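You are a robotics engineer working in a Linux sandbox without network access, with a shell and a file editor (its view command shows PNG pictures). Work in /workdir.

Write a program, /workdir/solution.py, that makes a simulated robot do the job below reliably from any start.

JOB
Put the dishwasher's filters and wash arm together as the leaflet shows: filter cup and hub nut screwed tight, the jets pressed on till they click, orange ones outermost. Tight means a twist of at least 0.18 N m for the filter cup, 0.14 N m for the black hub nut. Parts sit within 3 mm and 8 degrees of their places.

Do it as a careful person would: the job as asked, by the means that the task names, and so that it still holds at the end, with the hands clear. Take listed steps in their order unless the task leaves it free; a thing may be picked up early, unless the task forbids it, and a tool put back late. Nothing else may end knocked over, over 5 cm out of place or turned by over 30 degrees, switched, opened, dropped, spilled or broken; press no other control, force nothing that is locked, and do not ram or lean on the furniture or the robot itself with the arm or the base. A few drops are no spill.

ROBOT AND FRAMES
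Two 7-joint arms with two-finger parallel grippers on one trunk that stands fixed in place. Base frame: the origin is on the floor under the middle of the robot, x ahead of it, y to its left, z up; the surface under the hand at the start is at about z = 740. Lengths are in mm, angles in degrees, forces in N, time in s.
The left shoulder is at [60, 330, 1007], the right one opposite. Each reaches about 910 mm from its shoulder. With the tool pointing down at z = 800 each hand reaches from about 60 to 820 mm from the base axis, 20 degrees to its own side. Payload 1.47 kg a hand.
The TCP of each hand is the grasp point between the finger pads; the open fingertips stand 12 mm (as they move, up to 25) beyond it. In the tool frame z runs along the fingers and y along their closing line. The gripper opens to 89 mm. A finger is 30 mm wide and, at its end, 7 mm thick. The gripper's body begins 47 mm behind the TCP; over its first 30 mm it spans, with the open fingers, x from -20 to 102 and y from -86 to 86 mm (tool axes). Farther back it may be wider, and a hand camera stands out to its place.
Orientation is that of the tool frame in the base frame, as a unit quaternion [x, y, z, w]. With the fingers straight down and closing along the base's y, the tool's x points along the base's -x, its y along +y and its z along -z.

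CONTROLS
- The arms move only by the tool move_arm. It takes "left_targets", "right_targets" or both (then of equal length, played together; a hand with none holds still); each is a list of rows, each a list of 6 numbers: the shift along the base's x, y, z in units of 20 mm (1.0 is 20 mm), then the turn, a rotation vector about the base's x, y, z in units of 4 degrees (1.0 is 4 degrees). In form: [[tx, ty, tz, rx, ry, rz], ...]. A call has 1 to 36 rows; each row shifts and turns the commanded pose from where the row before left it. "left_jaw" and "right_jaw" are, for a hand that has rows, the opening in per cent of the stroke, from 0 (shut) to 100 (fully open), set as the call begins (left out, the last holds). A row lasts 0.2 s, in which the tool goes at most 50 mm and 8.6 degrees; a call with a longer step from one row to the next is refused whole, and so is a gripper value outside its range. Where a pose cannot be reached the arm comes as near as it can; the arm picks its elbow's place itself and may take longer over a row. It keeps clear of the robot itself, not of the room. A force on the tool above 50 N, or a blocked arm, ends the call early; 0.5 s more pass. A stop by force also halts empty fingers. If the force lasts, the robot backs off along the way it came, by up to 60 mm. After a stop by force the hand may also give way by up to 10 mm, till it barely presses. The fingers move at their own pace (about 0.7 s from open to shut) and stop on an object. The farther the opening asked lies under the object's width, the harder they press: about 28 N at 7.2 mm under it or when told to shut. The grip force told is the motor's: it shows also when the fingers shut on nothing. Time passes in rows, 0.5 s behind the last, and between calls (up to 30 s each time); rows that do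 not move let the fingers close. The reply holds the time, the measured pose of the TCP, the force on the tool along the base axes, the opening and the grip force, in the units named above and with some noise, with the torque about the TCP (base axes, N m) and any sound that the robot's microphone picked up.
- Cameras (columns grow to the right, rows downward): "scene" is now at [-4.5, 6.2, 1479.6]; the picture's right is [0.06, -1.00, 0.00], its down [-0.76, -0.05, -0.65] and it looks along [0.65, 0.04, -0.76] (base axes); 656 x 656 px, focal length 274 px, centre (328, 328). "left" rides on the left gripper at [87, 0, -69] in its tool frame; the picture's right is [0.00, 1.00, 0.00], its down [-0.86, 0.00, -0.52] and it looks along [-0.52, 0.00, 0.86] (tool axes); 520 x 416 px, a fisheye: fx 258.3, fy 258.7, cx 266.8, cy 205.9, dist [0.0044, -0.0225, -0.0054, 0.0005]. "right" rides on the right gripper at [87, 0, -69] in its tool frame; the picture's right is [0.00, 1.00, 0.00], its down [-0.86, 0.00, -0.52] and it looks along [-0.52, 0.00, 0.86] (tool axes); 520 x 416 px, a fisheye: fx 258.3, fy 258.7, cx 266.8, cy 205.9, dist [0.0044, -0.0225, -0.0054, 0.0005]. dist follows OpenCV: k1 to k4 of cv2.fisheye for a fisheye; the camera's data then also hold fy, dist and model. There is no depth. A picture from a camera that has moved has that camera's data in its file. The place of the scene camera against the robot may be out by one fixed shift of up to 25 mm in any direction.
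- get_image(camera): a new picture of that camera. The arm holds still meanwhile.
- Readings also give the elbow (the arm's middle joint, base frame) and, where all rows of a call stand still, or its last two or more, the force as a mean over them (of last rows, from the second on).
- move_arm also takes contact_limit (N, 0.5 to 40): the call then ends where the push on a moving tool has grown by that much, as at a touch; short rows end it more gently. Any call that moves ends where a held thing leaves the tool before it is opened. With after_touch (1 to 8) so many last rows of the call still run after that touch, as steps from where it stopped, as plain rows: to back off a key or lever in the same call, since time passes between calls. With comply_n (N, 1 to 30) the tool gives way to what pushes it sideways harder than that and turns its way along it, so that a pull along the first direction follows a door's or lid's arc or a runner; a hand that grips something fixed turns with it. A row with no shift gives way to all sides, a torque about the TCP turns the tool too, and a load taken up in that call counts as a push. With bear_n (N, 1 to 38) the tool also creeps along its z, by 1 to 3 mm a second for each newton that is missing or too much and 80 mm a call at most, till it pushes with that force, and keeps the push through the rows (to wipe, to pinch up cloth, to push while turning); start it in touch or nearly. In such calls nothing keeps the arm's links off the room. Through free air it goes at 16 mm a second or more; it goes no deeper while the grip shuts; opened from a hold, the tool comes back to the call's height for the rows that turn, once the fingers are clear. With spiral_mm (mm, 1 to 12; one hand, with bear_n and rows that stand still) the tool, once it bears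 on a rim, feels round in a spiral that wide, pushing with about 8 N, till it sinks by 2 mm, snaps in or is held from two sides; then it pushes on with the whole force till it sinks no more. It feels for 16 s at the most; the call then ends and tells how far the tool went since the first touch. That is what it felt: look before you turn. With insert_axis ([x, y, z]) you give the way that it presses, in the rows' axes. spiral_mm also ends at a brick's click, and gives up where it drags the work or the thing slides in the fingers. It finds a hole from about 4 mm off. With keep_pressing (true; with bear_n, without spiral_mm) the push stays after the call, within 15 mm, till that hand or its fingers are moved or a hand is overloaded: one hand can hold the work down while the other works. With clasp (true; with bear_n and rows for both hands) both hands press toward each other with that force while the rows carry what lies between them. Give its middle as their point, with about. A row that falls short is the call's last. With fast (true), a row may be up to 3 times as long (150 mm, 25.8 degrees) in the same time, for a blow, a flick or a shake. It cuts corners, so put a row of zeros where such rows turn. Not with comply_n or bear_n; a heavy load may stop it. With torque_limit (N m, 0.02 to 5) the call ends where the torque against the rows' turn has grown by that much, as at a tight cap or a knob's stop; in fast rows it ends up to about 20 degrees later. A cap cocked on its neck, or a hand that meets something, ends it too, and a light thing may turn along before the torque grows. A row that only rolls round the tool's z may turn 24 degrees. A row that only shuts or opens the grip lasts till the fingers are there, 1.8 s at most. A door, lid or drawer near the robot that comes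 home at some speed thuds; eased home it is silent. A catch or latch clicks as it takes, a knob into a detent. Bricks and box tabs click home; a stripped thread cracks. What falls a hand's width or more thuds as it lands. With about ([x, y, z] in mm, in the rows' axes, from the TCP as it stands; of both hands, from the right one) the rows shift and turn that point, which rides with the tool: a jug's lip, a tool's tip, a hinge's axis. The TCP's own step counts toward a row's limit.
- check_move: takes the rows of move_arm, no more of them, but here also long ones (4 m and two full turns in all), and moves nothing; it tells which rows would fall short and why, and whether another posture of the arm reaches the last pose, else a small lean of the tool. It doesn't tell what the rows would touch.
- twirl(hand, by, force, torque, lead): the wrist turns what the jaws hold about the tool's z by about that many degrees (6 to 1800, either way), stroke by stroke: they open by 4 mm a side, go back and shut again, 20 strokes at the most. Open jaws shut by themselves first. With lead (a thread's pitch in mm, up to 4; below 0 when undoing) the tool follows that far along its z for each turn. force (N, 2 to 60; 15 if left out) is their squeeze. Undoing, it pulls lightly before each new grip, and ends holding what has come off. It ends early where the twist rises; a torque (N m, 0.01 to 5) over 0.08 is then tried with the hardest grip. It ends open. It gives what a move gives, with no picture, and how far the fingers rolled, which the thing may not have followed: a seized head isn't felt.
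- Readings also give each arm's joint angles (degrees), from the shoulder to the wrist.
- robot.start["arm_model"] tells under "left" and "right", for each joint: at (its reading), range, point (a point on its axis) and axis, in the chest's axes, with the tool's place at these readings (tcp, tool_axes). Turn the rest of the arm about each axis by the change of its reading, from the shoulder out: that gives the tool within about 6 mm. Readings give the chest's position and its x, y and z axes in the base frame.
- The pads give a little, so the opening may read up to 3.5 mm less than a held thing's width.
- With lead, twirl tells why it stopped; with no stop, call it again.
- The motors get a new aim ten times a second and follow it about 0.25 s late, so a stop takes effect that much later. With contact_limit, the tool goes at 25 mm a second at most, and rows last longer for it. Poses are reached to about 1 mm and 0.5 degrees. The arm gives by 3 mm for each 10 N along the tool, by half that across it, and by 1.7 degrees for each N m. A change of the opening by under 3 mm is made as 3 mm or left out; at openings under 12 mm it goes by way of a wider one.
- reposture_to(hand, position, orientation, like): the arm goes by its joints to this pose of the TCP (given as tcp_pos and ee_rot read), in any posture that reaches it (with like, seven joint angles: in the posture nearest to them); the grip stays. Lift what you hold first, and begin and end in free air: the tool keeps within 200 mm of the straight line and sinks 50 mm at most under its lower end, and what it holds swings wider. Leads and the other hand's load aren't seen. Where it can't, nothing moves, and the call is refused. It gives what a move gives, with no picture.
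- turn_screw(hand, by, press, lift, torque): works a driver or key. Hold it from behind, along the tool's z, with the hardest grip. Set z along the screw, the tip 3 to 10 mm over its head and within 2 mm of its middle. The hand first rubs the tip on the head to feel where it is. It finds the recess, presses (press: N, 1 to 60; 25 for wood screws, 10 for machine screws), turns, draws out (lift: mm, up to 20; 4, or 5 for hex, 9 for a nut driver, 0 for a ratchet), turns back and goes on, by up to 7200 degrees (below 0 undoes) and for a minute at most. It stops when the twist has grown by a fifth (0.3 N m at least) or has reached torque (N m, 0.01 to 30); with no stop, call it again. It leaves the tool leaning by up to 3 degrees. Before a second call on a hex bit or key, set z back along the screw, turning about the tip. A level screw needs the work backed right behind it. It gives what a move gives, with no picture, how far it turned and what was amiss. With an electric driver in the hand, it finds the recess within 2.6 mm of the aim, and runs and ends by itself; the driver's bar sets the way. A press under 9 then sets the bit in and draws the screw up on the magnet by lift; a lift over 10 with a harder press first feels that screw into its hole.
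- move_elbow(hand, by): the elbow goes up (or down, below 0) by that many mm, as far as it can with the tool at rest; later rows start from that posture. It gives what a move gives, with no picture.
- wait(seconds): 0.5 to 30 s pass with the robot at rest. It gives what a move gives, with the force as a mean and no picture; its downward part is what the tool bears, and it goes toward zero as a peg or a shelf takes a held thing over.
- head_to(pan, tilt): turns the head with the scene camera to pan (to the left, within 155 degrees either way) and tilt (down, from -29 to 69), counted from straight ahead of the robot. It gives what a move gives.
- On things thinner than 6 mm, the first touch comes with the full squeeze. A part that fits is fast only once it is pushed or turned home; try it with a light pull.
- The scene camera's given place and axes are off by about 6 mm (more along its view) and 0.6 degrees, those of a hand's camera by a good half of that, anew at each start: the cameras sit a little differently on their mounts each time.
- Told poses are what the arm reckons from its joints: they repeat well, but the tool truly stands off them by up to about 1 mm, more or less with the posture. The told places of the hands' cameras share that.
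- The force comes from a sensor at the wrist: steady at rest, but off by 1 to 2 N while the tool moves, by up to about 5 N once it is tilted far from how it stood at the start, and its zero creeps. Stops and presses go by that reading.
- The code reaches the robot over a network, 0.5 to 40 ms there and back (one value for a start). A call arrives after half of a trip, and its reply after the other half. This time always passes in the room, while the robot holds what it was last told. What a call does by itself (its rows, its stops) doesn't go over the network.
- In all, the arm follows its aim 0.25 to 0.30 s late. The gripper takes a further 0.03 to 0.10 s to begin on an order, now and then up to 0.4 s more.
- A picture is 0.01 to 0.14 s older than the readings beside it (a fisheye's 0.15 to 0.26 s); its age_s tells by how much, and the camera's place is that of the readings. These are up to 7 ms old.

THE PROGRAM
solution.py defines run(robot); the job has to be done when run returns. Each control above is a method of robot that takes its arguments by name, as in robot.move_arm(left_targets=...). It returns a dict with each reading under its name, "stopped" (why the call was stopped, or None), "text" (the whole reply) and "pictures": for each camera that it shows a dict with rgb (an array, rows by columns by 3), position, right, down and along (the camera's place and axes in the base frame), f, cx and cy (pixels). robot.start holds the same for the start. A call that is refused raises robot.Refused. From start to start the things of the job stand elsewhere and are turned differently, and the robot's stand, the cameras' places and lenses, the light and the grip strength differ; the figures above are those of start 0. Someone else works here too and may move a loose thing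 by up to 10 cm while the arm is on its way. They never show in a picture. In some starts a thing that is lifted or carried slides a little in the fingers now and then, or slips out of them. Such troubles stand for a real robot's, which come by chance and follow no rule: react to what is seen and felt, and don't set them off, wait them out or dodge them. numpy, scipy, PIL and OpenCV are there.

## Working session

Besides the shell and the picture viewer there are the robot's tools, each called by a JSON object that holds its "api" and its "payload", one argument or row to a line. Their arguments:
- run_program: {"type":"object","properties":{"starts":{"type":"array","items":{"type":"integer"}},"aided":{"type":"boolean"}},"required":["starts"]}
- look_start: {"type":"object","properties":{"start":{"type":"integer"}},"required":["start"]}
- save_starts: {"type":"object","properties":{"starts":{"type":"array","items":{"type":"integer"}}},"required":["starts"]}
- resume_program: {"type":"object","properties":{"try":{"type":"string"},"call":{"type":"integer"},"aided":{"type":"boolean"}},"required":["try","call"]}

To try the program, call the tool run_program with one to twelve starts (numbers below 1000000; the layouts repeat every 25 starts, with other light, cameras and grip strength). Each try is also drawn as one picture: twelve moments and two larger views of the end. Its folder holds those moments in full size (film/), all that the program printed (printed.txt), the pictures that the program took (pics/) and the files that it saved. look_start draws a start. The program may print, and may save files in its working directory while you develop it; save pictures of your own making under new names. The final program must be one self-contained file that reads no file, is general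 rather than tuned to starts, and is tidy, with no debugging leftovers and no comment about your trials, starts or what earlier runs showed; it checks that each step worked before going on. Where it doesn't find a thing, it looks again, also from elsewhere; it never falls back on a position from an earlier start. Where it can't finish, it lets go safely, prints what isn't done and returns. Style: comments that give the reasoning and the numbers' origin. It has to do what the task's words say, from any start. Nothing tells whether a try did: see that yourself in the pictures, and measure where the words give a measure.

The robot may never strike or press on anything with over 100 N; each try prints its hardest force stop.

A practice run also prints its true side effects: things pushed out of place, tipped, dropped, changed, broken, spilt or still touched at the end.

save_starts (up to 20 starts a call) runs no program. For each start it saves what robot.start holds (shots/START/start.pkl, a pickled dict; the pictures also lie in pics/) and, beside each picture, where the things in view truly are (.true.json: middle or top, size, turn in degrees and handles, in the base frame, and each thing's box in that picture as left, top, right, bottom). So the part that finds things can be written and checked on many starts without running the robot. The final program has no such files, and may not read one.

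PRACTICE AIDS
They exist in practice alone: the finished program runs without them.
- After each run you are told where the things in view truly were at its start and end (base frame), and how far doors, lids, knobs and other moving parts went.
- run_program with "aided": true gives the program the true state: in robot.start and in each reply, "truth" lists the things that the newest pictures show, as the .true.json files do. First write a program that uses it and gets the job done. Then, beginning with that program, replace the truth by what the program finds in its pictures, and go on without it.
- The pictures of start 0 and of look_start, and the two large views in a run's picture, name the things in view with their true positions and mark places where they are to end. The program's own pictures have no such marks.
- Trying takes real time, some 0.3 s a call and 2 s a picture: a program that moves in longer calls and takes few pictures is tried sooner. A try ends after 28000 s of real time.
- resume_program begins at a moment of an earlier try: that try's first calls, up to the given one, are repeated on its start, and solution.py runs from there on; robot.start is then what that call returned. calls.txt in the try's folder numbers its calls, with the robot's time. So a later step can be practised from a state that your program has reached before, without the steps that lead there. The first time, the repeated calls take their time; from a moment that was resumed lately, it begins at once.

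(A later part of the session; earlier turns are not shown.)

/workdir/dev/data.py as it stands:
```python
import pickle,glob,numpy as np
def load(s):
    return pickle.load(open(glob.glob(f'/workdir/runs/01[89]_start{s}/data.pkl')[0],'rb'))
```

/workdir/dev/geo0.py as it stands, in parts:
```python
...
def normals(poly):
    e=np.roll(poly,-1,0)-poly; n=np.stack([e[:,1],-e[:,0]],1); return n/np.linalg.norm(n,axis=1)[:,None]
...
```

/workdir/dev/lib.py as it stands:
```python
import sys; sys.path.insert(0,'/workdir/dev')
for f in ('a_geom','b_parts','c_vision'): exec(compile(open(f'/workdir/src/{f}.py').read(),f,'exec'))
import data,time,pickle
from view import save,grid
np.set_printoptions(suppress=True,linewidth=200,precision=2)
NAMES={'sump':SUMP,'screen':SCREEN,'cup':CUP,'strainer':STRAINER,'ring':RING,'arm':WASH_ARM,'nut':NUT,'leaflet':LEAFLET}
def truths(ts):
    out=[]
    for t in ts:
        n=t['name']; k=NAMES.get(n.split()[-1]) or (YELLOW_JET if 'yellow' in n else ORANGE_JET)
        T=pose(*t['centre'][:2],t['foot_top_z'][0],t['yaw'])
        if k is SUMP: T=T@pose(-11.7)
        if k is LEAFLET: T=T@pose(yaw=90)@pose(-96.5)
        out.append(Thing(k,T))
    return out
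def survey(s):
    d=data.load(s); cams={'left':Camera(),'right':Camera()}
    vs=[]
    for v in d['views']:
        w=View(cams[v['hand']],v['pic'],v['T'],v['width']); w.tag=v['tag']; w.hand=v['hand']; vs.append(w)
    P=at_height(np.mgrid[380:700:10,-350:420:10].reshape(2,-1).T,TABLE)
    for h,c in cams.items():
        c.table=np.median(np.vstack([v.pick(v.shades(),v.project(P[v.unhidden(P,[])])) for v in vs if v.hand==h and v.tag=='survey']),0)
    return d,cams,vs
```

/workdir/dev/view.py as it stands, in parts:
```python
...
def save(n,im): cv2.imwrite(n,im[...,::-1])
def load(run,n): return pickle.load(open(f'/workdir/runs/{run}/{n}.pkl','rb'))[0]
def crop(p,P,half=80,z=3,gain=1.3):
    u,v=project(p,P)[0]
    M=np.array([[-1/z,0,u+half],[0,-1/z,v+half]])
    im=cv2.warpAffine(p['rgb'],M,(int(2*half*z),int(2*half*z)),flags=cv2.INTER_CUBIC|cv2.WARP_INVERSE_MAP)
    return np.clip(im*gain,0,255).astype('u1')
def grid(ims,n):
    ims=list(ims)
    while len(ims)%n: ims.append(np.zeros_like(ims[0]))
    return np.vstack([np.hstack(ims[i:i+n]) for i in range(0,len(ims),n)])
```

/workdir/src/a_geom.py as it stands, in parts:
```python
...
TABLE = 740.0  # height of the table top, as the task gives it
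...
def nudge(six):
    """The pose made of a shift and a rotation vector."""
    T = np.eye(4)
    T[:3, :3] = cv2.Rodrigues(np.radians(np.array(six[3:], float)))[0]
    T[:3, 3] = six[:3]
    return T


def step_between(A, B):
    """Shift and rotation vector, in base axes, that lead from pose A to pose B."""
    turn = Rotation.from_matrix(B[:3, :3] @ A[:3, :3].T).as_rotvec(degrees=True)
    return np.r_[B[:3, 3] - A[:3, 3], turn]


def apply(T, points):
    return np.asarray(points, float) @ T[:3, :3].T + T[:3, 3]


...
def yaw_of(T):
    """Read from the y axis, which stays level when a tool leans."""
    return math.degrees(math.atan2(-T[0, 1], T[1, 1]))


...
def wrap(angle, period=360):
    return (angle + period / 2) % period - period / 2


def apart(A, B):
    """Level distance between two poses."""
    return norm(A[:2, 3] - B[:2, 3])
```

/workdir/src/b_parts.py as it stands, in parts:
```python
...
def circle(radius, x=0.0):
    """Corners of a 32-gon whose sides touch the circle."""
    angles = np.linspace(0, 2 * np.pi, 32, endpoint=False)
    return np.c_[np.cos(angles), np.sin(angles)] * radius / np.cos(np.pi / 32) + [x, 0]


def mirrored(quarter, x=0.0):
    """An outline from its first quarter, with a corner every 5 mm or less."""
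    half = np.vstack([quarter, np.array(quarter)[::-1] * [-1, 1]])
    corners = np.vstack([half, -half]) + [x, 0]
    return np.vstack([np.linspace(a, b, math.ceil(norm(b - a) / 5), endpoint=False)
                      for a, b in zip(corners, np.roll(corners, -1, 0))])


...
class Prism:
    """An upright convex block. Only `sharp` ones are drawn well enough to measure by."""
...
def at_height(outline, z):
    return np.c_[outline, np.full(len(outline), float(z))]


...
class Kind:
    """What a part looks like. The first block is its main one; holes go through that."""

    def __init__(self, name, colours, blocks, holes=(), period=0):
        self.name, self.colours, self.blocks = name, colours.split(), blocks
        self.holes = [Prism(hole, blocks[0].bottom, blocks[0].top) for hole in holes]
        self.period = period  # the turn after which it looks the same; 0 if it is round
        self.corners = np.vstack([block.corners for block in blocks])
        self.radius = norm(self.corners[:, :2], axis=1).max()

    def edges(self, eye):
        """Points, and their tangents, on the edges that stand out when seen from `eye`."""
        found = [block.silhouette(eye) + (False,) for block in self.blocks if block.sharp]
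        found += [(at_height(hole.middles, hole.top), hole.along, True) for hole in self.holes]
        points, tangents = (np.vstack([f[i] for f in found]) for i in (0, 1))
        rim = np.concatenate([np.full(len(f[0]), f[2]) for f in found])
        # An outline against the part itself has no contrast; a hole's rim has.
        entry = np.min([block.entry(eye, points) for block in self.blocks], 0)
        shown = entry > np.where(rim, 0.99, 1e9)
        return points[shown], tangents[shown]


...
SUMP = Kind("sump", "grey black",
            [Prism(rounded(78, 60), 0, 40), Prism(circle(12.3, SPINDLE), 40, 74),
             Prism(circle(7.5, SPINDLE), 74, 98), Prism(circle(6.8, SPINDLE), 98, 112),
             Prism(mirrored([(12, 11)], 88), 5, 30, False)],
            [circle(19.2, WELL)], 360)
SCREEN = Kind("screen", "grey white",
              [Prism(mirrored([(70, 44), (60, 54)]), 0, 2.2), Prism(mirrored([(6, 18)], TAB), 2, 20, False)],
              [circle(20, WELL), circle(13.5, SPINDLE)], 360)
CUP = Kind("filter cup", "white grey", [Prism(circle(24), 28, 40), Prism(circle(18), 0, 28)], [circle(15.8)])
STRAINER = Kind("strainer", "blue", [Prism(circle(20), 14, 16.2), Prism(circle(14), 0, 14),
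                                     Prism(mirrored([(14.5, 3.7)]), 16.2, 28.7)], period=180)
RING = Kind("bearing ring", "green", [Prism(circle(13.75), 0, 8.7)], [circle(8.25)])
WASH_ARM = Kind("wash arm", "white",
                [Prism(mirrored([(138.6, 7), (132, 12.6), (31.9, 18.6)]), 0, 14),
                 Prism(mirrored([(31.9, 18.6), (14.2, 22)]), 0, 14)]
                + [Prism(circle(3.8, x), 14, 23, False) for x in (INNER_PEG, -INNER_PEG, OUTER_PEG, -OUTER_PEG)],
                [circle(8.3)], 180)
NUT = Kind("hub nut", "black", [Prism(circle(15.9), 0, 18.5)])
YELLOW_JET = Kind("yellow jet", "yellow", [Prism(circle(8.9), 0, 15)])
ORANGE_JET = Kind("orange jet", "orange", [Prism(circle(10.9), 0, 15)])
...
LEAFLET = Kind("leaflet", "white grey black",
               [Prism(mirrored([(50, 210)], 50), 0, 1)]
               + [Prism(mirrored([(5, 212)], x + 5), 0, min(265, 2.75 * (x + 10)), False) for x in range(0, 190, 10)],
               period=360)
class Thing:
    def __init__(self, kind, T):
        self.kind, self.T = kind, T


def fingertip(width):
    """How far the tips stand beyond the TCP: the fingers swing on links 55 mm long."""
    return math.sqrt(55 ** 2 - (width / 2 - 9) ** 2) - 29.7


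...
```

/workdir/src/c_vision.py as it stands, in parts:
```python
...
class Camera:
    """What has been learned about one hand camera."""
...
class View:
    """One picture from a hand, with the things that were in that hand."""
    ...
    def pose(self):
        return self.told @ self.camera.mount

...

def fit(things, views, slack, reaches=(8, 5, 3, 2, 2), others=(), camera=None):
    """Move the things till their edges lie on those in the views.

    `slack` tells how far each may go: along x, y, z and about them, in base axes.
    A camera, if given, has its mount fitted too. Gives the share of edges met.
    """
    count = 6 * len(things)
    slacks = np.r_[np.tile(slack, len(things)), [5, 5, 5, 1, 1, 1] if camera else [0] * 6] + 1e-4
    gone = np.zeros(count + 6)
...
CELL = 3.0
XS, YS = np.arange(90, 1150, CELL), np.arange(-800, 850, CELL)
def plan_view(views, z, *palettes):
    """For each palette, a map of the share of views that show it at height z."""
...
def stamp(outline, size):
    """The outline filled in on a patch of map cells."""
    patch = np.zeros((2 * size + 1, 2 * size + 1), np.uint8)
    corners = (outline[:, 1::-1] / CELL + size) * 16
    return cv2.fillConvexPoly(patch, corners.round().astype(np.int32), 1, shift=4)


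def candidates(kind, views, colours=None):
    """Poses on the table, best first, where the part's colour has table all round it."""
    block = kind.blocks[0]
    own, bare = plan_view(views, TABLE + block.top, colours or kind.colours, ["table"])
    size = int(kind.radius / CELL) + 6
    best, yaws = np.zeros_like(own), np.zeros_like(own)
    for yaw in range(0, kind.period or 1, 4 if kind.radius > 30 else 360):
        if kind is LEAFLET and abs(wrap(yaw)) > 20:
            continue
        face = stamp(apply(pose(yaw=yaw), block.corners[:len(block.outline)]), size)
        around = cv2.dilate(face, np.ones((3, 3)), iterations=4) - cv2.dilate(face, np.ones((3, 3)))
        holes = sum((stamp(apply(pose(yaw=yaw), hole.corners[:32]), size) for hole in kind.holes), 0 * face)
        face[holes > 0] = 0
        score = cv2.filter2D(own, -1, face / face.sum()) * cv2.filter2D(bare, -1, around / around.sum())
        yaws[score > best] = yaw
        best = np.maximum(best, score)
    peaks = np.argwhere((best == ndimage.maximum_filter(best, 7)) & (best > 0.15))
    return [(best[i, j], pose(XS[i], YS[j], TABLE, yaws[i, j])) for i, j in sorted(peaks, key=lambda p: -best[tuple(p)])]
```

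View /tmp/a.png

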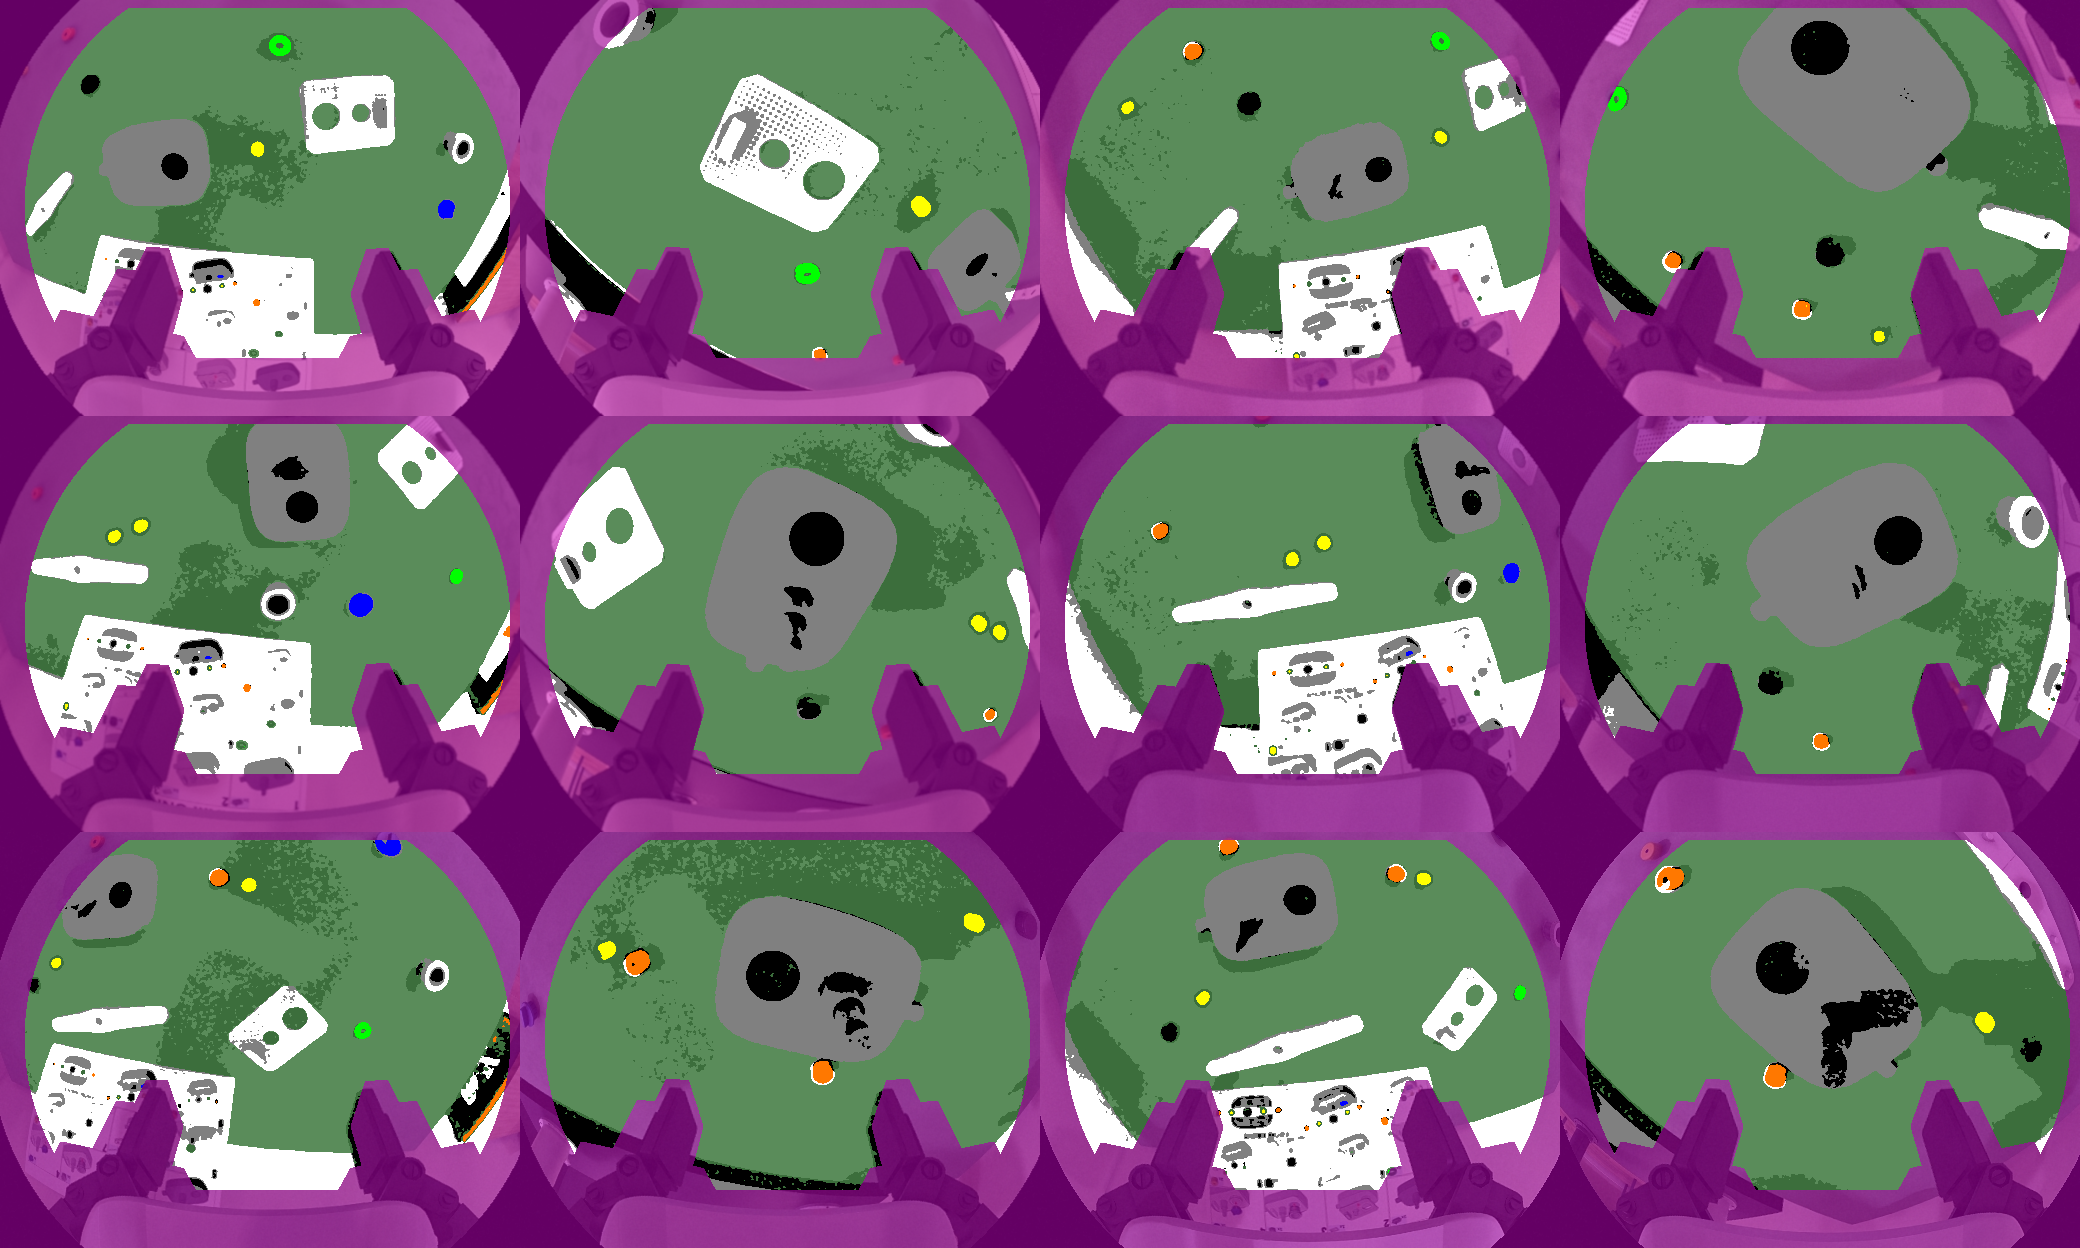

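```bash
cd /workdir; cat > /tmp/t.py <<'E'
exec(open('/workdir/dev/lib.py').read())
for s in range(13):
    d,cams,vs=survey(s); sv=[v for v in vs if v.tag=='survey']; tr=truths(d['truth']); t0=time.time(); out=[]
    for k in (LEAFLET,SUMP,SCREEN,CUP,STRAINER,RING,WASH_ARM,NUT,YELLOW_JET,ORANGE_JET):
        c=candidates(k,sv); mine=[t for t in tr if t.kind is k]; n=len(mine)
        e=[min((apart(T,t.T),abs(wrap(yaw_of(T)-yaw_of(t.T),180)) if k.radius>30 else 0) for t in mine) for sc,T in c[:n]]
        nxt=[sc for sc,T in c if min(apart(T,t.T) for t in mine)>k.radius*.7+5][:1]
        out.append(f"{k.name[:3]} {c[n-1][0]:.2f}/{(nxt or [0])[0]:.2f} e{max(e)[0]:.0f},{max(e)[1]:.0f}")
    print(s,' | '.join(out),f'{time.time()-t0:.1f}s')
E
python /tmp/t.py
```

```text
0 lea 0.49/0.39 e1,1 | sum 0.79/0.27 e1,1 | scr 0.91/0.48 e1,2 | fil 0.78/0.42 e1,0 | str 0.77/0.00 e1,0 | bea 0.62/0.00 e1,0 | was 0.84/0.38 e1,1 | hub 0.76/0.32 e1,0 | yel 0.66/0.00 e1,0 | ora 0.67/0.00 e2,0 6.5s
1 lea 0.52/0.41 e4,0 | sum 0.78/0.28 e1,4 | scr 0.86/0.52 e1,2 | fil 0.62/0.42 e4,0 | str 0.73/0.00 e2,0 | bea 0.50/0.00 e3,0 | was 0.83/0.37 e2,1 | hub 0.60/0.34 e1,0 | yel 0.49/0.00 e4,0 | ora 0.53/0.00 e2,0 6.5s
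2 lea 0.49/0.37 e3,2 | sum 0.77/0.30 e2,1 | scr 0.89/0.49 e0,2 | fil 0.65/0.38 e1,0 | str 0.75/0.00 e1,0 | bea 0.56/0.00 e5,0 | was 0.88/0.37 e3,2 | hub 0.48/0.40 e2,0 | yel 0.58/0.00 e3,0 | ora 0.65/0.00 e2,0 6.4s
3 lea 0.47/0.46 e1,0 | sum 0.73/0.25 e3,2 | scr 0.92/0.52 e2,2 | fil 0.82/0.37 e2,0 | str 0.83/0.00 e2,0 | bea 0.63/0.00 e3,0 | was 0.74/0.38 e5,2 | hub 0.57/0.33 e2,0 | yel 0.47/0.00 e3,0 | ora 0.48/0.00 e3,0 6.2s
4 lea 0.52/0.39 e7,1 | sum 0.80/0.21 e1,1 | scr 0.89/0.51 e2,2 | fil 0.70/0.42 e1,0 | str 0.73/0.00 e1,0 | bea 0.56/0.00 e5,0 | was 0.79/0.40 e4,3 | hub 0.64/0.39 e1,0 | yel 0.53/0.00 e3,0 | ora 0.57/0.00 e2,0 6.2s
5 lea 0.49/0.40 e1,1 | sum 0.79/0.28 e1,3 | scr 0.90/0.50 e1,0 | fil 0.75/0.39 e3,0 | str 0.77/0.00 e1,0 | bea 0.62/0.00 e1,0 | was 0.86/0.39 e1,1 | hub 0.59/0.29 e1,0 | yel 0.59/0.00 e2,0 | ora 0.60/0.00 e2,0 6.5s
6 lea 0.50/0.40 e6,0 | sum 0.79/0.28 e1,1 | scr 0.87/0.48 e3,0 | fil 0.66/0.42 e0,0 | str 0.72/0.00 e1,0 | bea 0.61/0.00 e4,0 | was 0.82/0.38 e4,1 | hub 0.77/0.30 e2,0 | yel 0.59/0.00 e2,0 | ora 0.60/0.17 e4,0 6.7s
7 lea 0.50/0.40 e5,1 | sum 0.79/0.30 e3,4 | scr 0.90/0.50 e2,1 | fil 0.70/0.42 e1,0 | str 0.75/0.00 e1,0 | bea 0.62/0.00 e4,0 | was 0.86/0.36 e4,1 | hub 0.62/0.34 e3,0 | yel 0.56/0.00 e1,0 | ora 0.58/0.00 e3,0 6.6s
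8 lea 0.50/0.46 e0,0 | sum 0.77/0.30 e1,1 | scr 0.87/0.52 e1,2 | fil 0.67/0.39 e4,0 | str 0.74/0.00 e1,0 | bea 0.57/0.00 e4,0 | was 0.81/0.39 e2,0 | hub 0.66/0.33 e4,0 | yel 0.56/0.00 e1,0 | ora 0.53/0.00 e2,0 6.3s
9 lea 0.51/0.40 e9,1 | sum 0.76/0.22 e4,3 | scr 0.89/0.53 e4,1 | fil 0.70/0.40 e1,0 | str 0.73/0.00 e1,0 | bea 0.56/0.00 e2,0 | was 0.85/0.39 e1,0 | hub 0.50/0.27 e2,0 | yel 0.58/0.00 e3,0 | ora 0.61/0.20 e4,0 6.3s
10 lea 0.49/0.41 e4,2 | sum 0.77/0.30 e0,1 | scr 0.92/0.50 e3,2 | fil 0.73/0.43 e3,0 | str 0.79/0.00 e1,0 | bea 0.70/0.00 e2,0 | was 0.85/0.39 e3,1 | hub 0.48/0.33 e3,0 | yel 0.60/0.00 e4,0 | ora 0.58/0.00 e2,0 6.3s
11 lea 0.48/0.45 e2,1 | sum 0.78/0.28 e1,2 | scr 0.94/0.53 e2,0 | fil 0.76/0.43 e4,0 | str 0.80/0.00 e3,0 | bea 0.62/0.00 e3,0 | was 0.85/0.37 e3,1 | hub 0.63/0.21 e2,0 | yel 0.64/0.00 e2,0 | ora 0.67/0.00 e2,0 6.4s
12 lea 0.50/0.42 e2,0 | sum 0.80/0.31 e3,1 | scr 0.94/0.46 e0,1 | fil 0.76/0.44 e2,0 | str 0.79/0.00 e2,0 | bea 0.65/0.00 e1,0 | was 0.76/0.38 e1,2 | hub 0.69/0.37 e1,0 | yel 0.61/0.00 e1,0 | ora 0.55/0.00 e2,0 6.4s
```

```bash
cd /workdir; python - <<'E'
s=open('src/c_vision.py').read()
i=s.index('def candidates')
s=s[:i]+'''def candidates(kind, views, colours):
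    """Poses on the table, best first, where these colours have the part's outline."""
    main = kind.blocks[0]
    own, bare = plan_view(views, TABLE + main.top, colours, ["table"])
    size = int(kind.radius / CELL) + 6
    best, yaws = np.zeros_like(own), np.zeros_like(own)
    for yaw in range(-20, 21) if kind is LEAFLET else range(0, 180 if kind.radius > 30 else 1, 4):
        face = stamp(apply(pose(yaw=yaw), at_height(main.outline, 0)), size)
        around = cv2.dilate(face, np.ones((9, 9))) - cv2.dilate(face, np.ones((3, 3)))
        if kind is LEAFLET:
            around[size + 12:] = 0  # no table shows behind it
        if kind.holes and not kind.period:
            face -= stamp(kind.holes[0].outline, size)
        score = cv2.filter2D(own, -1, face / face.sum()) * cv2.filter2D(bare, -1, around / around.sum())
        yaws[score > best] = yaw
        best = np.maximum(best, score)
    peaks = np.argwhere((best == ndimage.maximum_filter(best, 7)) & (best > 0.25))
    return [pose(XS[i], YS[j], TABLE, yaws[i, j]) for i, j in sorted(peaks, key=lambda p: -best[tuple(p)])]


def covers(thing, point, margin):
    """Whether the point lies over or under the thing."""
    x, y, _ = apply(inv(thing.T), point)
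    return any((block.normals[:-2, :2] @ [x, y] < block.offsets[:-2] + margin).all() for block in thing.kind.blocks)


def find(kind, views, known):
    """The best sighting of this kind on the table that is none of the known things."""
    sightings = []
    places = [T for T in candidates(kind, views, kind.colours) if not any(covers(k, T[:3, 3], 3) for k in known)]
    for T in places[:3]:
        for yaw in range(0, kind.period or 1, 180 if kind.radius > 30 else 30):
            thing = Thing(kind, T @ pose(yaw=yaw))
            sightings.append((fit([thing], views, [5, 5, 0, 0, 0, 20], (6, 4, 2, 2)), thing))
    return sorted(sightings, key=lambda s: -s[0])
'''
open('src/c_vision.py','w').write(s)
s=open('src/b_parts.py').read()
s=s.replace('NUT = Kind("hub nut", "black",','NUT = Kind("hub nut", "black grey",')
open('src/b_parts.py','w').write(s)
E
cat > /tmp/t.py <<'E'
exec(open('/workdir/dev/lib.py').read())
import copy
for s in range(13):
    d,cams,vs=survey(s); sv=[v for v in vs if v.tag=='survey']; tr=truths(d['truth']); t0=time.time(); out=[]
    known=[Thing(LEAFLET,candidates(LEAFLET,sv,LEAFLET.colours)[0])]
    t=[t for t in tr if t.kind is LEAFLET][0]; out.append(f'leaf {(inv(t.T)@known[0].T)[:2,3].round()} {wrap(yaw_of(t.T)-yaw_of(known[0].T)):.0f}')
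    for k in (SUMP,SCREEN,WASH_ARM,CUP,STRAINER,RING,YELLOW_JET,YELLOW_JET,ORANGE_JET,ORANGE_JET,NUT):
        c=find(k,sv,known); mine=[t for t in tr if t.kind is k]; known.append(c[0][1])
        err=lambda T:min((apart(T,t.T),abs(wrap(yaw_of(T)-yaw_of(t.T),k.period)) if k.period else 0) for t in mine)
        e=err(c[0][1].T); nxt=[q for q,t in c if max(err(t.T))>8][:1]
        out.append(f"{k.name[:3]} {c[0][0]:.2f}/{(nxt or [0])[0]:.2f} e{e[0]:.0f},{e[1]:.0f}".replace('0.','.'))
    print(s,'|'.join(out),f'{time.time()-t0:.1f}s')
    for h,c in cams.items():
        res=[]
        for tags in (('survey',),('low',),('survey','low')):
            c.mount=np.eye(4); ks=[Thing(k.kind,k.T.copy()) for k in known[1:]]
            q=fit(ks,[v for v in vs if v.hand==h and v.tag in tags],[5,5,0,0,0,5],camera=c)
            v=[v for v in vs if v.hand==h][0]; C=inv(v.T)@v.pose; C0=inv(v.T)@v.told
            P=[]
            for p in ([0,0,15],[0,0,85]):
                ray=C[:3,:3]@apply(inv(C0),p); P.append((C[:3,3]+ray*(p[2]-C[2,3])/ray[2])[:2])
            res.append(f"{q:.2f} {step_between(np.eye(4),c.mount)} {np.ravel(P)}")
        c.mount=np.eye(4)
        if s<5: print('   ',h,'\n        '.join(res))
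E
python /tmp/t.py
```

```text
0 leaf [ 1. -3.] 0|sum .21/.16 e2,1|scr .34/.26 e2,0|was .27/.18 e2,0|fil .35/.15 e3,0|str .34/.33 e4,2|bea .31/.00 e3,0|yel .30/.00 e2,0|yel .26/.00 e1,0|ora .38/.00 e1,0|ora .35/.00 e1,0|hub .39/.10 e1,0 9.0s
    left 0.86 [ 0.97 -3.44 -0.25 -0.01  0.22  0.16] [4.65 1.33 3.9  1.66]
        0.87 [ 0.34 -3.21 -0.55  0.02  0.3   0.18] [4.33 0.86 3.78 1.29]
        0.86 [ 0.48 -3.31 -0.21  0.01  0.28  0.19] [4.56 0.94 3.85 1.34]
    right 0.87 [-1.23 -0.88  1.13 -0.1  -0.19 -0.22] [ 1.36 -1.5   0.64 -1.85]
        0.91 [-1.07 -0.59  1.1  -0.04 -0.24 -0.26] [ 1.12 -1.42  0.51 -1.84]
        0.89 [-1.2  -0.67  1.44 -0.04 -0.22 -0.2 ] [ 1.33 -1.53  0.57 -1.89]
1 leaf [-0. -4.] 0|sum .27/.17 e2,1|scr .32/.28 e3,1|was .42/.22 e1,0|fil .44/.19 e5,0|str .30/.30 e5,61|bea .30/.00 e4,0|yel .35/.00 e4,0|yel .30/.00 e5,0|ora .38/.00 e1,0|ora .19/.00 e5,0|hub .51/.00 e2,0 8.6s
    left 0.85 [ 3.87 -0.07  4.21 -0.12  0.38 -0.18] [ 1.27  4.72 -0.51  5.02]
        0.91 [ 3.77 -0.61  3.66 -0.19  0.35 -0.14] [ 1.63  4.54 -0.09  4.82]
        0.86 [ 3.62 -0.76  4.2  -0.21  0.4  -0.18] [1.99 4.5  0.   4.83]
    right 0.87 [-0.24  0.61  1.45  0.16  0.32  0.06] [ 0.15  0.37 -0.2   0.74]
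        0.90 [-0.46  0.32  1.13  0.11  0.28  0.11] [ 0.29  0.05 -0.03  0.41]
        0.88 [-0.63  0.31  1.39  0.11  0.34  0.08] [ 0.41  0.02 -0.02  0.43]
2 leaf [ 0. -1.] 0|sum .38/.29 e3,0|scr .29/.25 e3,0|was .41/.23 e1,0|fil .35/.09 e4,0|str .30/.28 e3,1|bea .43/.00 e6,0|yel .40/.00 e2,0|yel .30/.00 e2,0|ora .41/.00 e1,0|ora .38/.00 e3,0|hub .40/.29 e1,0 8.6s
    left 0.91 [-0.33  4.2   1.24 -0.03 -0.21 -0.18] [-5.49 -0.65 -4.99 -0.98]
        0.88 [-0.91  3.97  1.02 -0.08 -0.07 -0.4 ] [-5.38 -0.83 -4.87 -1.15]
        0.90 [-0.65  4.    1.22 -0.06 -0.17 -0.17] [-5.31 -0.91 -4.86 -1.19]
    right 0.80 [ 3.15  2.38  2.75  0.39 -0.16 -0.07] [-1.14  2.88 -1.45  2.68]
        0.84 [ 3.38  2.02  2.96  0.33 -0.25  0.04] [-0.74  2.87 -1.26  2.64]
        0.82 [ 3.13  2.25  2.93  0.38 -0.16 -0.07] [-0.92  2.85 -1.35  2.64]
3 leaf [2. 2.] 1|sum .35/.25 e3,1|scr .39/.32 e2,0|was .29/.24 e1,1|fil .38/.17 e0,0|str .48/.48 e3,17|bea .35/.00 e2,0|yel .34/.25 e2,0|yel .25/.25 e9,0|ora .32/.00 e4,0|ora .16/.00 e5,0|hub .25/.22 e4,0 8.5s
    left 0.90 [-1.13  2.19  5.42  0.36  0.09  0.18] [ 0.02 -1.06 -1.44 -0.86]
        0.90 [-1.42  2.11  5.43  0.35  0.12  0.17] [ 0.1  -1.28 -1.38 -1.06]
        0.89 [-1.43  2.16  5.43  0.36  0.12  0.2 ] [ 0.06 -1.31 -1.4  -1.07]
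    right 0.81 [ 3.33  1.66  4.35 -0.12  0.52 -0.29] [-1.08  4.52 -2.49  4.89]
        0.85 [ 3.54  1.13  3.79 -0.22  0.36  0.01] [-0.82  4.26 -2.19  4.65]
        0.82 [ 2.99  1.11  4.12 -0.21  0.57 -0.31] [-0.64  4.27 -2.13  4.68]
4 leaf [-3.  2.] 0|sum .28/.25 e2,1|scr .47/.32 e4,1|was .38/.13 e2,1|fil .41/.14 e2,0|str .41/.41 e3,23|bea .53/.00 e5,0|yel .33/.00 e3,0|yel .28/.00 e2,0|ora .35/.00 e3,0|ora .27/.00 e1,0|hub .44/.00 e4,0 8.2s
    left 0.86 [ 2.    1.04 -1.86 -0.44 -0.01 -0.25] [-3.53  2.13 -2.73  1.96]
        0.86 [ 2.39  1.22 -1.95 -0.42 -0.21  0.08] [-3.75  1.91 -2.86  1.75]
        0.84 [ 1.68  1.19 -1.77 -0.42  0.03 -0.26] [-3.62  1.9  -2.82  1.76]
    right 0.87 [ 1.37  1.59  0.19 -0.09  0.2   0.19] [-2.41  1.68 -2.14  2.02]
        0.95 [ 0.8   1.13  0.29 -0.14  0.23  0.21] [-1.89  1.16 -1.8   1.53]
        0.91 [ 0.73  1.18  0.36 -0.13  0.26  0.24] [-1.91  1.13 -1.84  1.55]
5 leaf [-0.  3.] 0|sum .31/.24 e1,1|scr .38/.25 e1,0|was .30/.22 e3,1|fil .42/.14 e1,0|str .48/.48 e1,79|bea .46/.00 e1,0|yel .34/.00 e3,0|yel .32/.00 e2,0|ora .38/.00 e3,0|ora .30/.00 e3,0|hub .36/.00 e3,0 9.1s
6 leaf [0. 5.] -1|sum .32/.23 e1,1|scr .70/.70 e978,144|was .27/.18 e3,0|fil .30/.14 e2,0|str .29/.29 e4,81|bea .31/.00 e3,0|yel .37/.00 e3,0|yel .23/.00 e5,0|ora .36/.00 e0,0|ora .24/.00 e4,0|hub .48/.17 e3,0 8.9s
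7 leaf [-2.  1.] 0|sum .35/.29 e2,1|scr .36/.28 e2,0|was .47/.13 e1,1|fil .36/.20 e3,0|str .25/.25 e2,25|bea .36/.00 e3,0|yel .51/.00 e2,0|yel .36/.00 e2,0|ora .46/.00 e2,0|ora .35/.00 e1,0|hub .51/.12 e1,0 9.2s
8 leaf [-0.  0.] 0|sum .26/.19 e1,2|scr .26/.21 e1,0|was .32/.19 e3,1|fil .28/.11 e3,0|str .25/.25 e1,72|bea .39/.00 e6,0|yel .33/.00 e3,0|yel .31/.00 e1,0|ora .28/.00 e1,0|ora .23/.00 e1,0|hub .24/.17 e1,0 8.9s
9 leaf [-5. -4.] 0|sum .36/.28 e2,1|scr .46/.31 e3,1|was .52/.25 e2,1|fil .37/.11 e0,0|str .39/.39 e0,24|bea .35/.00 e3,0|yel .40/.00 e2,0|yel .35/.00 e2,0|ora .39/.00 e2,0|ora .38/.00 e0,0|hub .44/.12 e1,0 8.7s
10 leaf [-0.  2.] 1|sum .27/.18 e0,1|scr .42/.26 e2,1|was .39/.23 e2,0|fil .40/.19 e1,0|str .55/.53 e1,4|bea .45/.00 e2,0|yel .34/.00 e2,0|yel .28/.00 e2,0|ora .36/.00 e2,0|ora .34/.00 e1,0|hub .42/.14 e2,0 9.5s
11 leaf [ 2. -3.] -1|sum .52/.42 e1,0|scr .84/.54 e1,0|was .50/.26 e3,0|fil .68/.15 e0,0|str .93/.89 e1,1|bea .69/.00 e0,0|yel .58/.00 e0,0|yel .52/.00 e0,0|ora .55/.00 e0,0|ora .32/.00 e0,0|hub .46/.00 e1,0 9.4s
12 leaf [1. 2.] -1|sum .31/.25 e2,0|scr .48/.35 e1,0|was .31/.31 e1095,75|fil .49/.10 e3,0|str .35/.35 e1,16|bea .38/.00 e1,0|yel .27/.00 e1,0|yel .26/.00 e1,0|ora .35/.00 e1,0|ora .32/.00 e1,0|hub .31/.21 e4,0 9.2s
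```

```bash
cd /workdir; python - <<'E'
s=open('src/c_vision.py').read()
i=s.index('def candidates')
s=s[:i]+'''def candidates(kind, views, colours, known=()):
    """Poses on the table, best first, where these colours have the part's outline."""
    main = kind.blocks[0]
    own, bare = plan_view(views, TABLE + main.top, colours, ["table"])
    size = int(kind.radius / CELL) + 6
    best, yaws = np.zeros_like(own), np.zeros_like(own)
    for yaw in range(-20, 21) if kind is LEAFLET else range(0, 180 if kind.radius > 30 else 1, 4):
        face = stamp(apply(pose(yaw=yaw), at_height(main.outline, 0)), size)
        around = cv2.dilate(face, np.ones((9, 9))) - cv2.dilate(face, np.ones((3, 3)))
        if kind is LEAFLET:
            around[size + 12:] = 0  # no table shows behind it
        if kind.holes and not kind.period:
            face -= stamp(kind.holes[0].outline, size)
        score = cv2.filter2D(own, -1, face / face.sum()) * cv2.filter2D(bare, -1, around / around.sum())
        yaws[score > best] = yaw
        best = np.maximum(best, score)
    peaks = np.argwhere((best == ndimage.maximum_filter(best, 7)) & (best > 0.25))
    found = [pose(XS[i], YS[j], TABLE, yaws[i, j]) for i, j in sorted(peaks, key=lambda p: -best[tuple(p)])]
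    return [T for T in found if not any(thing.covers(T[:3, 3], 3) for thing in known)]


def best_turn(kind, T, views, others=()):
    """Fit the part at T in each of the turns that its outline leaves open."""
    tries = [Thing(kind, T @ pose(yaw=yaw)) for yaw in range(0, kind.period or 1, 180 if kind.radius > 30 else 15)]
    shares = [fit([thing], views, ON_TABLE, others=others) for thing in tries]
    return max(shares), tries[np.argmax(shares)]


def find(kind, views, known):
    """A part of this kind that stands on the table and is none of the known things."""
    for T in candidates(kind, views, kind.colours, known)[:3]:
        share, thing = best_turn(kind, T, views, known)
        if share > GOOD_FIT:
            return thing
    return None
'''
s=s.replace('''def fit(things''','''ON_TABLE = [5, 5, 0.7, 0, 0, 20]  # the told height of a hand is good to about 0.7 mm
GOOD_FIT = 0.5  # a true fit meets 0.7 to 0.95 of its edges, a false one about 0.2


def fit(things''')
open('src/c_vision.py','w').write(s)
s=open('src/b_parts.py').read()
s=s.replace('''        self.kind, self.T = kind, T
''','''        self.kind, self.T = kind, T

    def covers(self, point, margin):
        """Whether the point lies over or under the thing, or within the margin of it."""
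        x, y, _ = apply(inv(self.T), point)
        return any((block.normals[:-2, :2] @ [x, y] < block.offsets[:-2] + margin).all() for block in self.kind.blocks)
''')
s=s.replace('''holes=(), period=0):''','''holes=(), period=0, rims=()):''')
s=s.replace('''        self.period = period''','''        self.rims = self.holes + list(rims)  # top outlines that stand out by their shading
        self.period = period''')
s=s.replace('''found += [(at_height(hole.middles, hole.top), hole.along, True) for hole in self.holes]''','''found += [(at_height(rim.middles, rim.top), rim.along, True) for rim in self.rims]''')
s=s.replace('''STRAINER = Kind("strainer", "blue", [Prism(circle(20), 14, 16.2), Prism(circle(14), 0, 14),
                                     Prism(mirrored([(14.5, 3.7)]), 16.2, 28.7)], period=180)''','''BAR = Prism(mirrored([(14.5, 3.7)]), 16.2, 28.7)
STRAINER = Kind("strainer", "blue", [Prism(circle(20), 14, 16.2), Prism(circle(14), 0, 14), BAR], period=180, rims=[BAR])''')
open('src/b_parts.py','w').write(s)
E
cat > /tmp/t.py <<'E'
exec(open('/workdir/dev/lib.py').read())
import glob,os
cam=Camera(); cam.mount=nudge([0,0,0,0,0,0]); vs=[]
q=pickle.load(open('/tmp/q.pkl','rb')) if os.path.exists('/tmp/q.pkl') else None
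d,cams,sv=survey(8); tr=truths(d['truth'])[:]
ks=[t for t in tr if t.kind is not LEAFLET]; cam=cams['left']
print(fit(ks,[v for v in sv if v.hand=='left'],[5,5,0,0,0,5],camera=cam),step_between(np.eye(4),cam.mount))
for f in sorted(glob.glob('runs/007_start8/L_strainer*.pkl')):
    p,_,last=pickle.load(open(f,'rb')); T=np.eye(4); T[:3,3]=last['left_tcp_pos']; T[:3,:3]=Rotation.from_quat(last['left_ee_rot']).as_matrix()
    vs.append(View(cam,p,T,last['left_grip_width'])); print(T[:3,3],yaw_of(T))
for yaw in range(0,180,15):
    t=Thing(STRAINER,pose(655,44,740,yaw)); print(yaw,fit([t],vs,ON_TABLE,(4,3,2,2)),t.T[:3,3],yaw_of(t.T))
from view import crop
save('/tmp/a.png',grid([crop(dict(v.lens),np.array([[655,44,755]]),60,4) for v in vs],4))
print(d['start']['arm_model']['left']['range'])
E
python /tmp/t.py
```

```text
0.8225045372050817 [ 0.69  0.32  6.03 -0.39  0.19 -0.24]
[657.8  38.2 800.2] -20.281741802824627
[636.8  44.4 801.6] -0.05732327556842562
[659.3  60.1 799.9] 39.92723319416473
[637.   61.2 800.1] 100.30080081487827
[653.4  56.1 800. ] 39.62355688889682
0 0.5447761194029851 [654.95  44.2  740.15] -5.786956600171952
15 0.7827715355805244 [654.91  44.23 740.04] 29.315003883919548
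30 0.7865168539325843 [654.9   44.23 740.04] 29.31973672789377
45 0.7865168539325843 [654.9   44.23 740.04] 29.34509709103041
60 0.5361216730038023 [654.92  44.21 740.14] 62.57636188523295
75 0.5114503816793893 [654.97  44.23 740.15] 74.11423479426801
90 0.5247148288973384 [654.96  44.19 740.1 ] 83.00462255961928
105 0.5152671755725191 [654.92  44.19 740.22] 118.57920785757797
120 0.5267175572519084 [654.93  44.23 740.22] 122.40396571963996
135 0.5229007633587787 [654.92  44.19 740.2 ] 125.00320776602389
150 0.5378787878787878 [654.93  44.19 740.11] 152.46155154145276
165 0.5410447761194029 [654.95  44.19 740.14] 158.44794029623455
[[-175.0, 175.0], [-116.0, 118.0], [-175.0, 175.0], [-3.0, 181.0], [-175.0, 175.0], [-95.0, 178.0], [-175.0, 175.0]]
```

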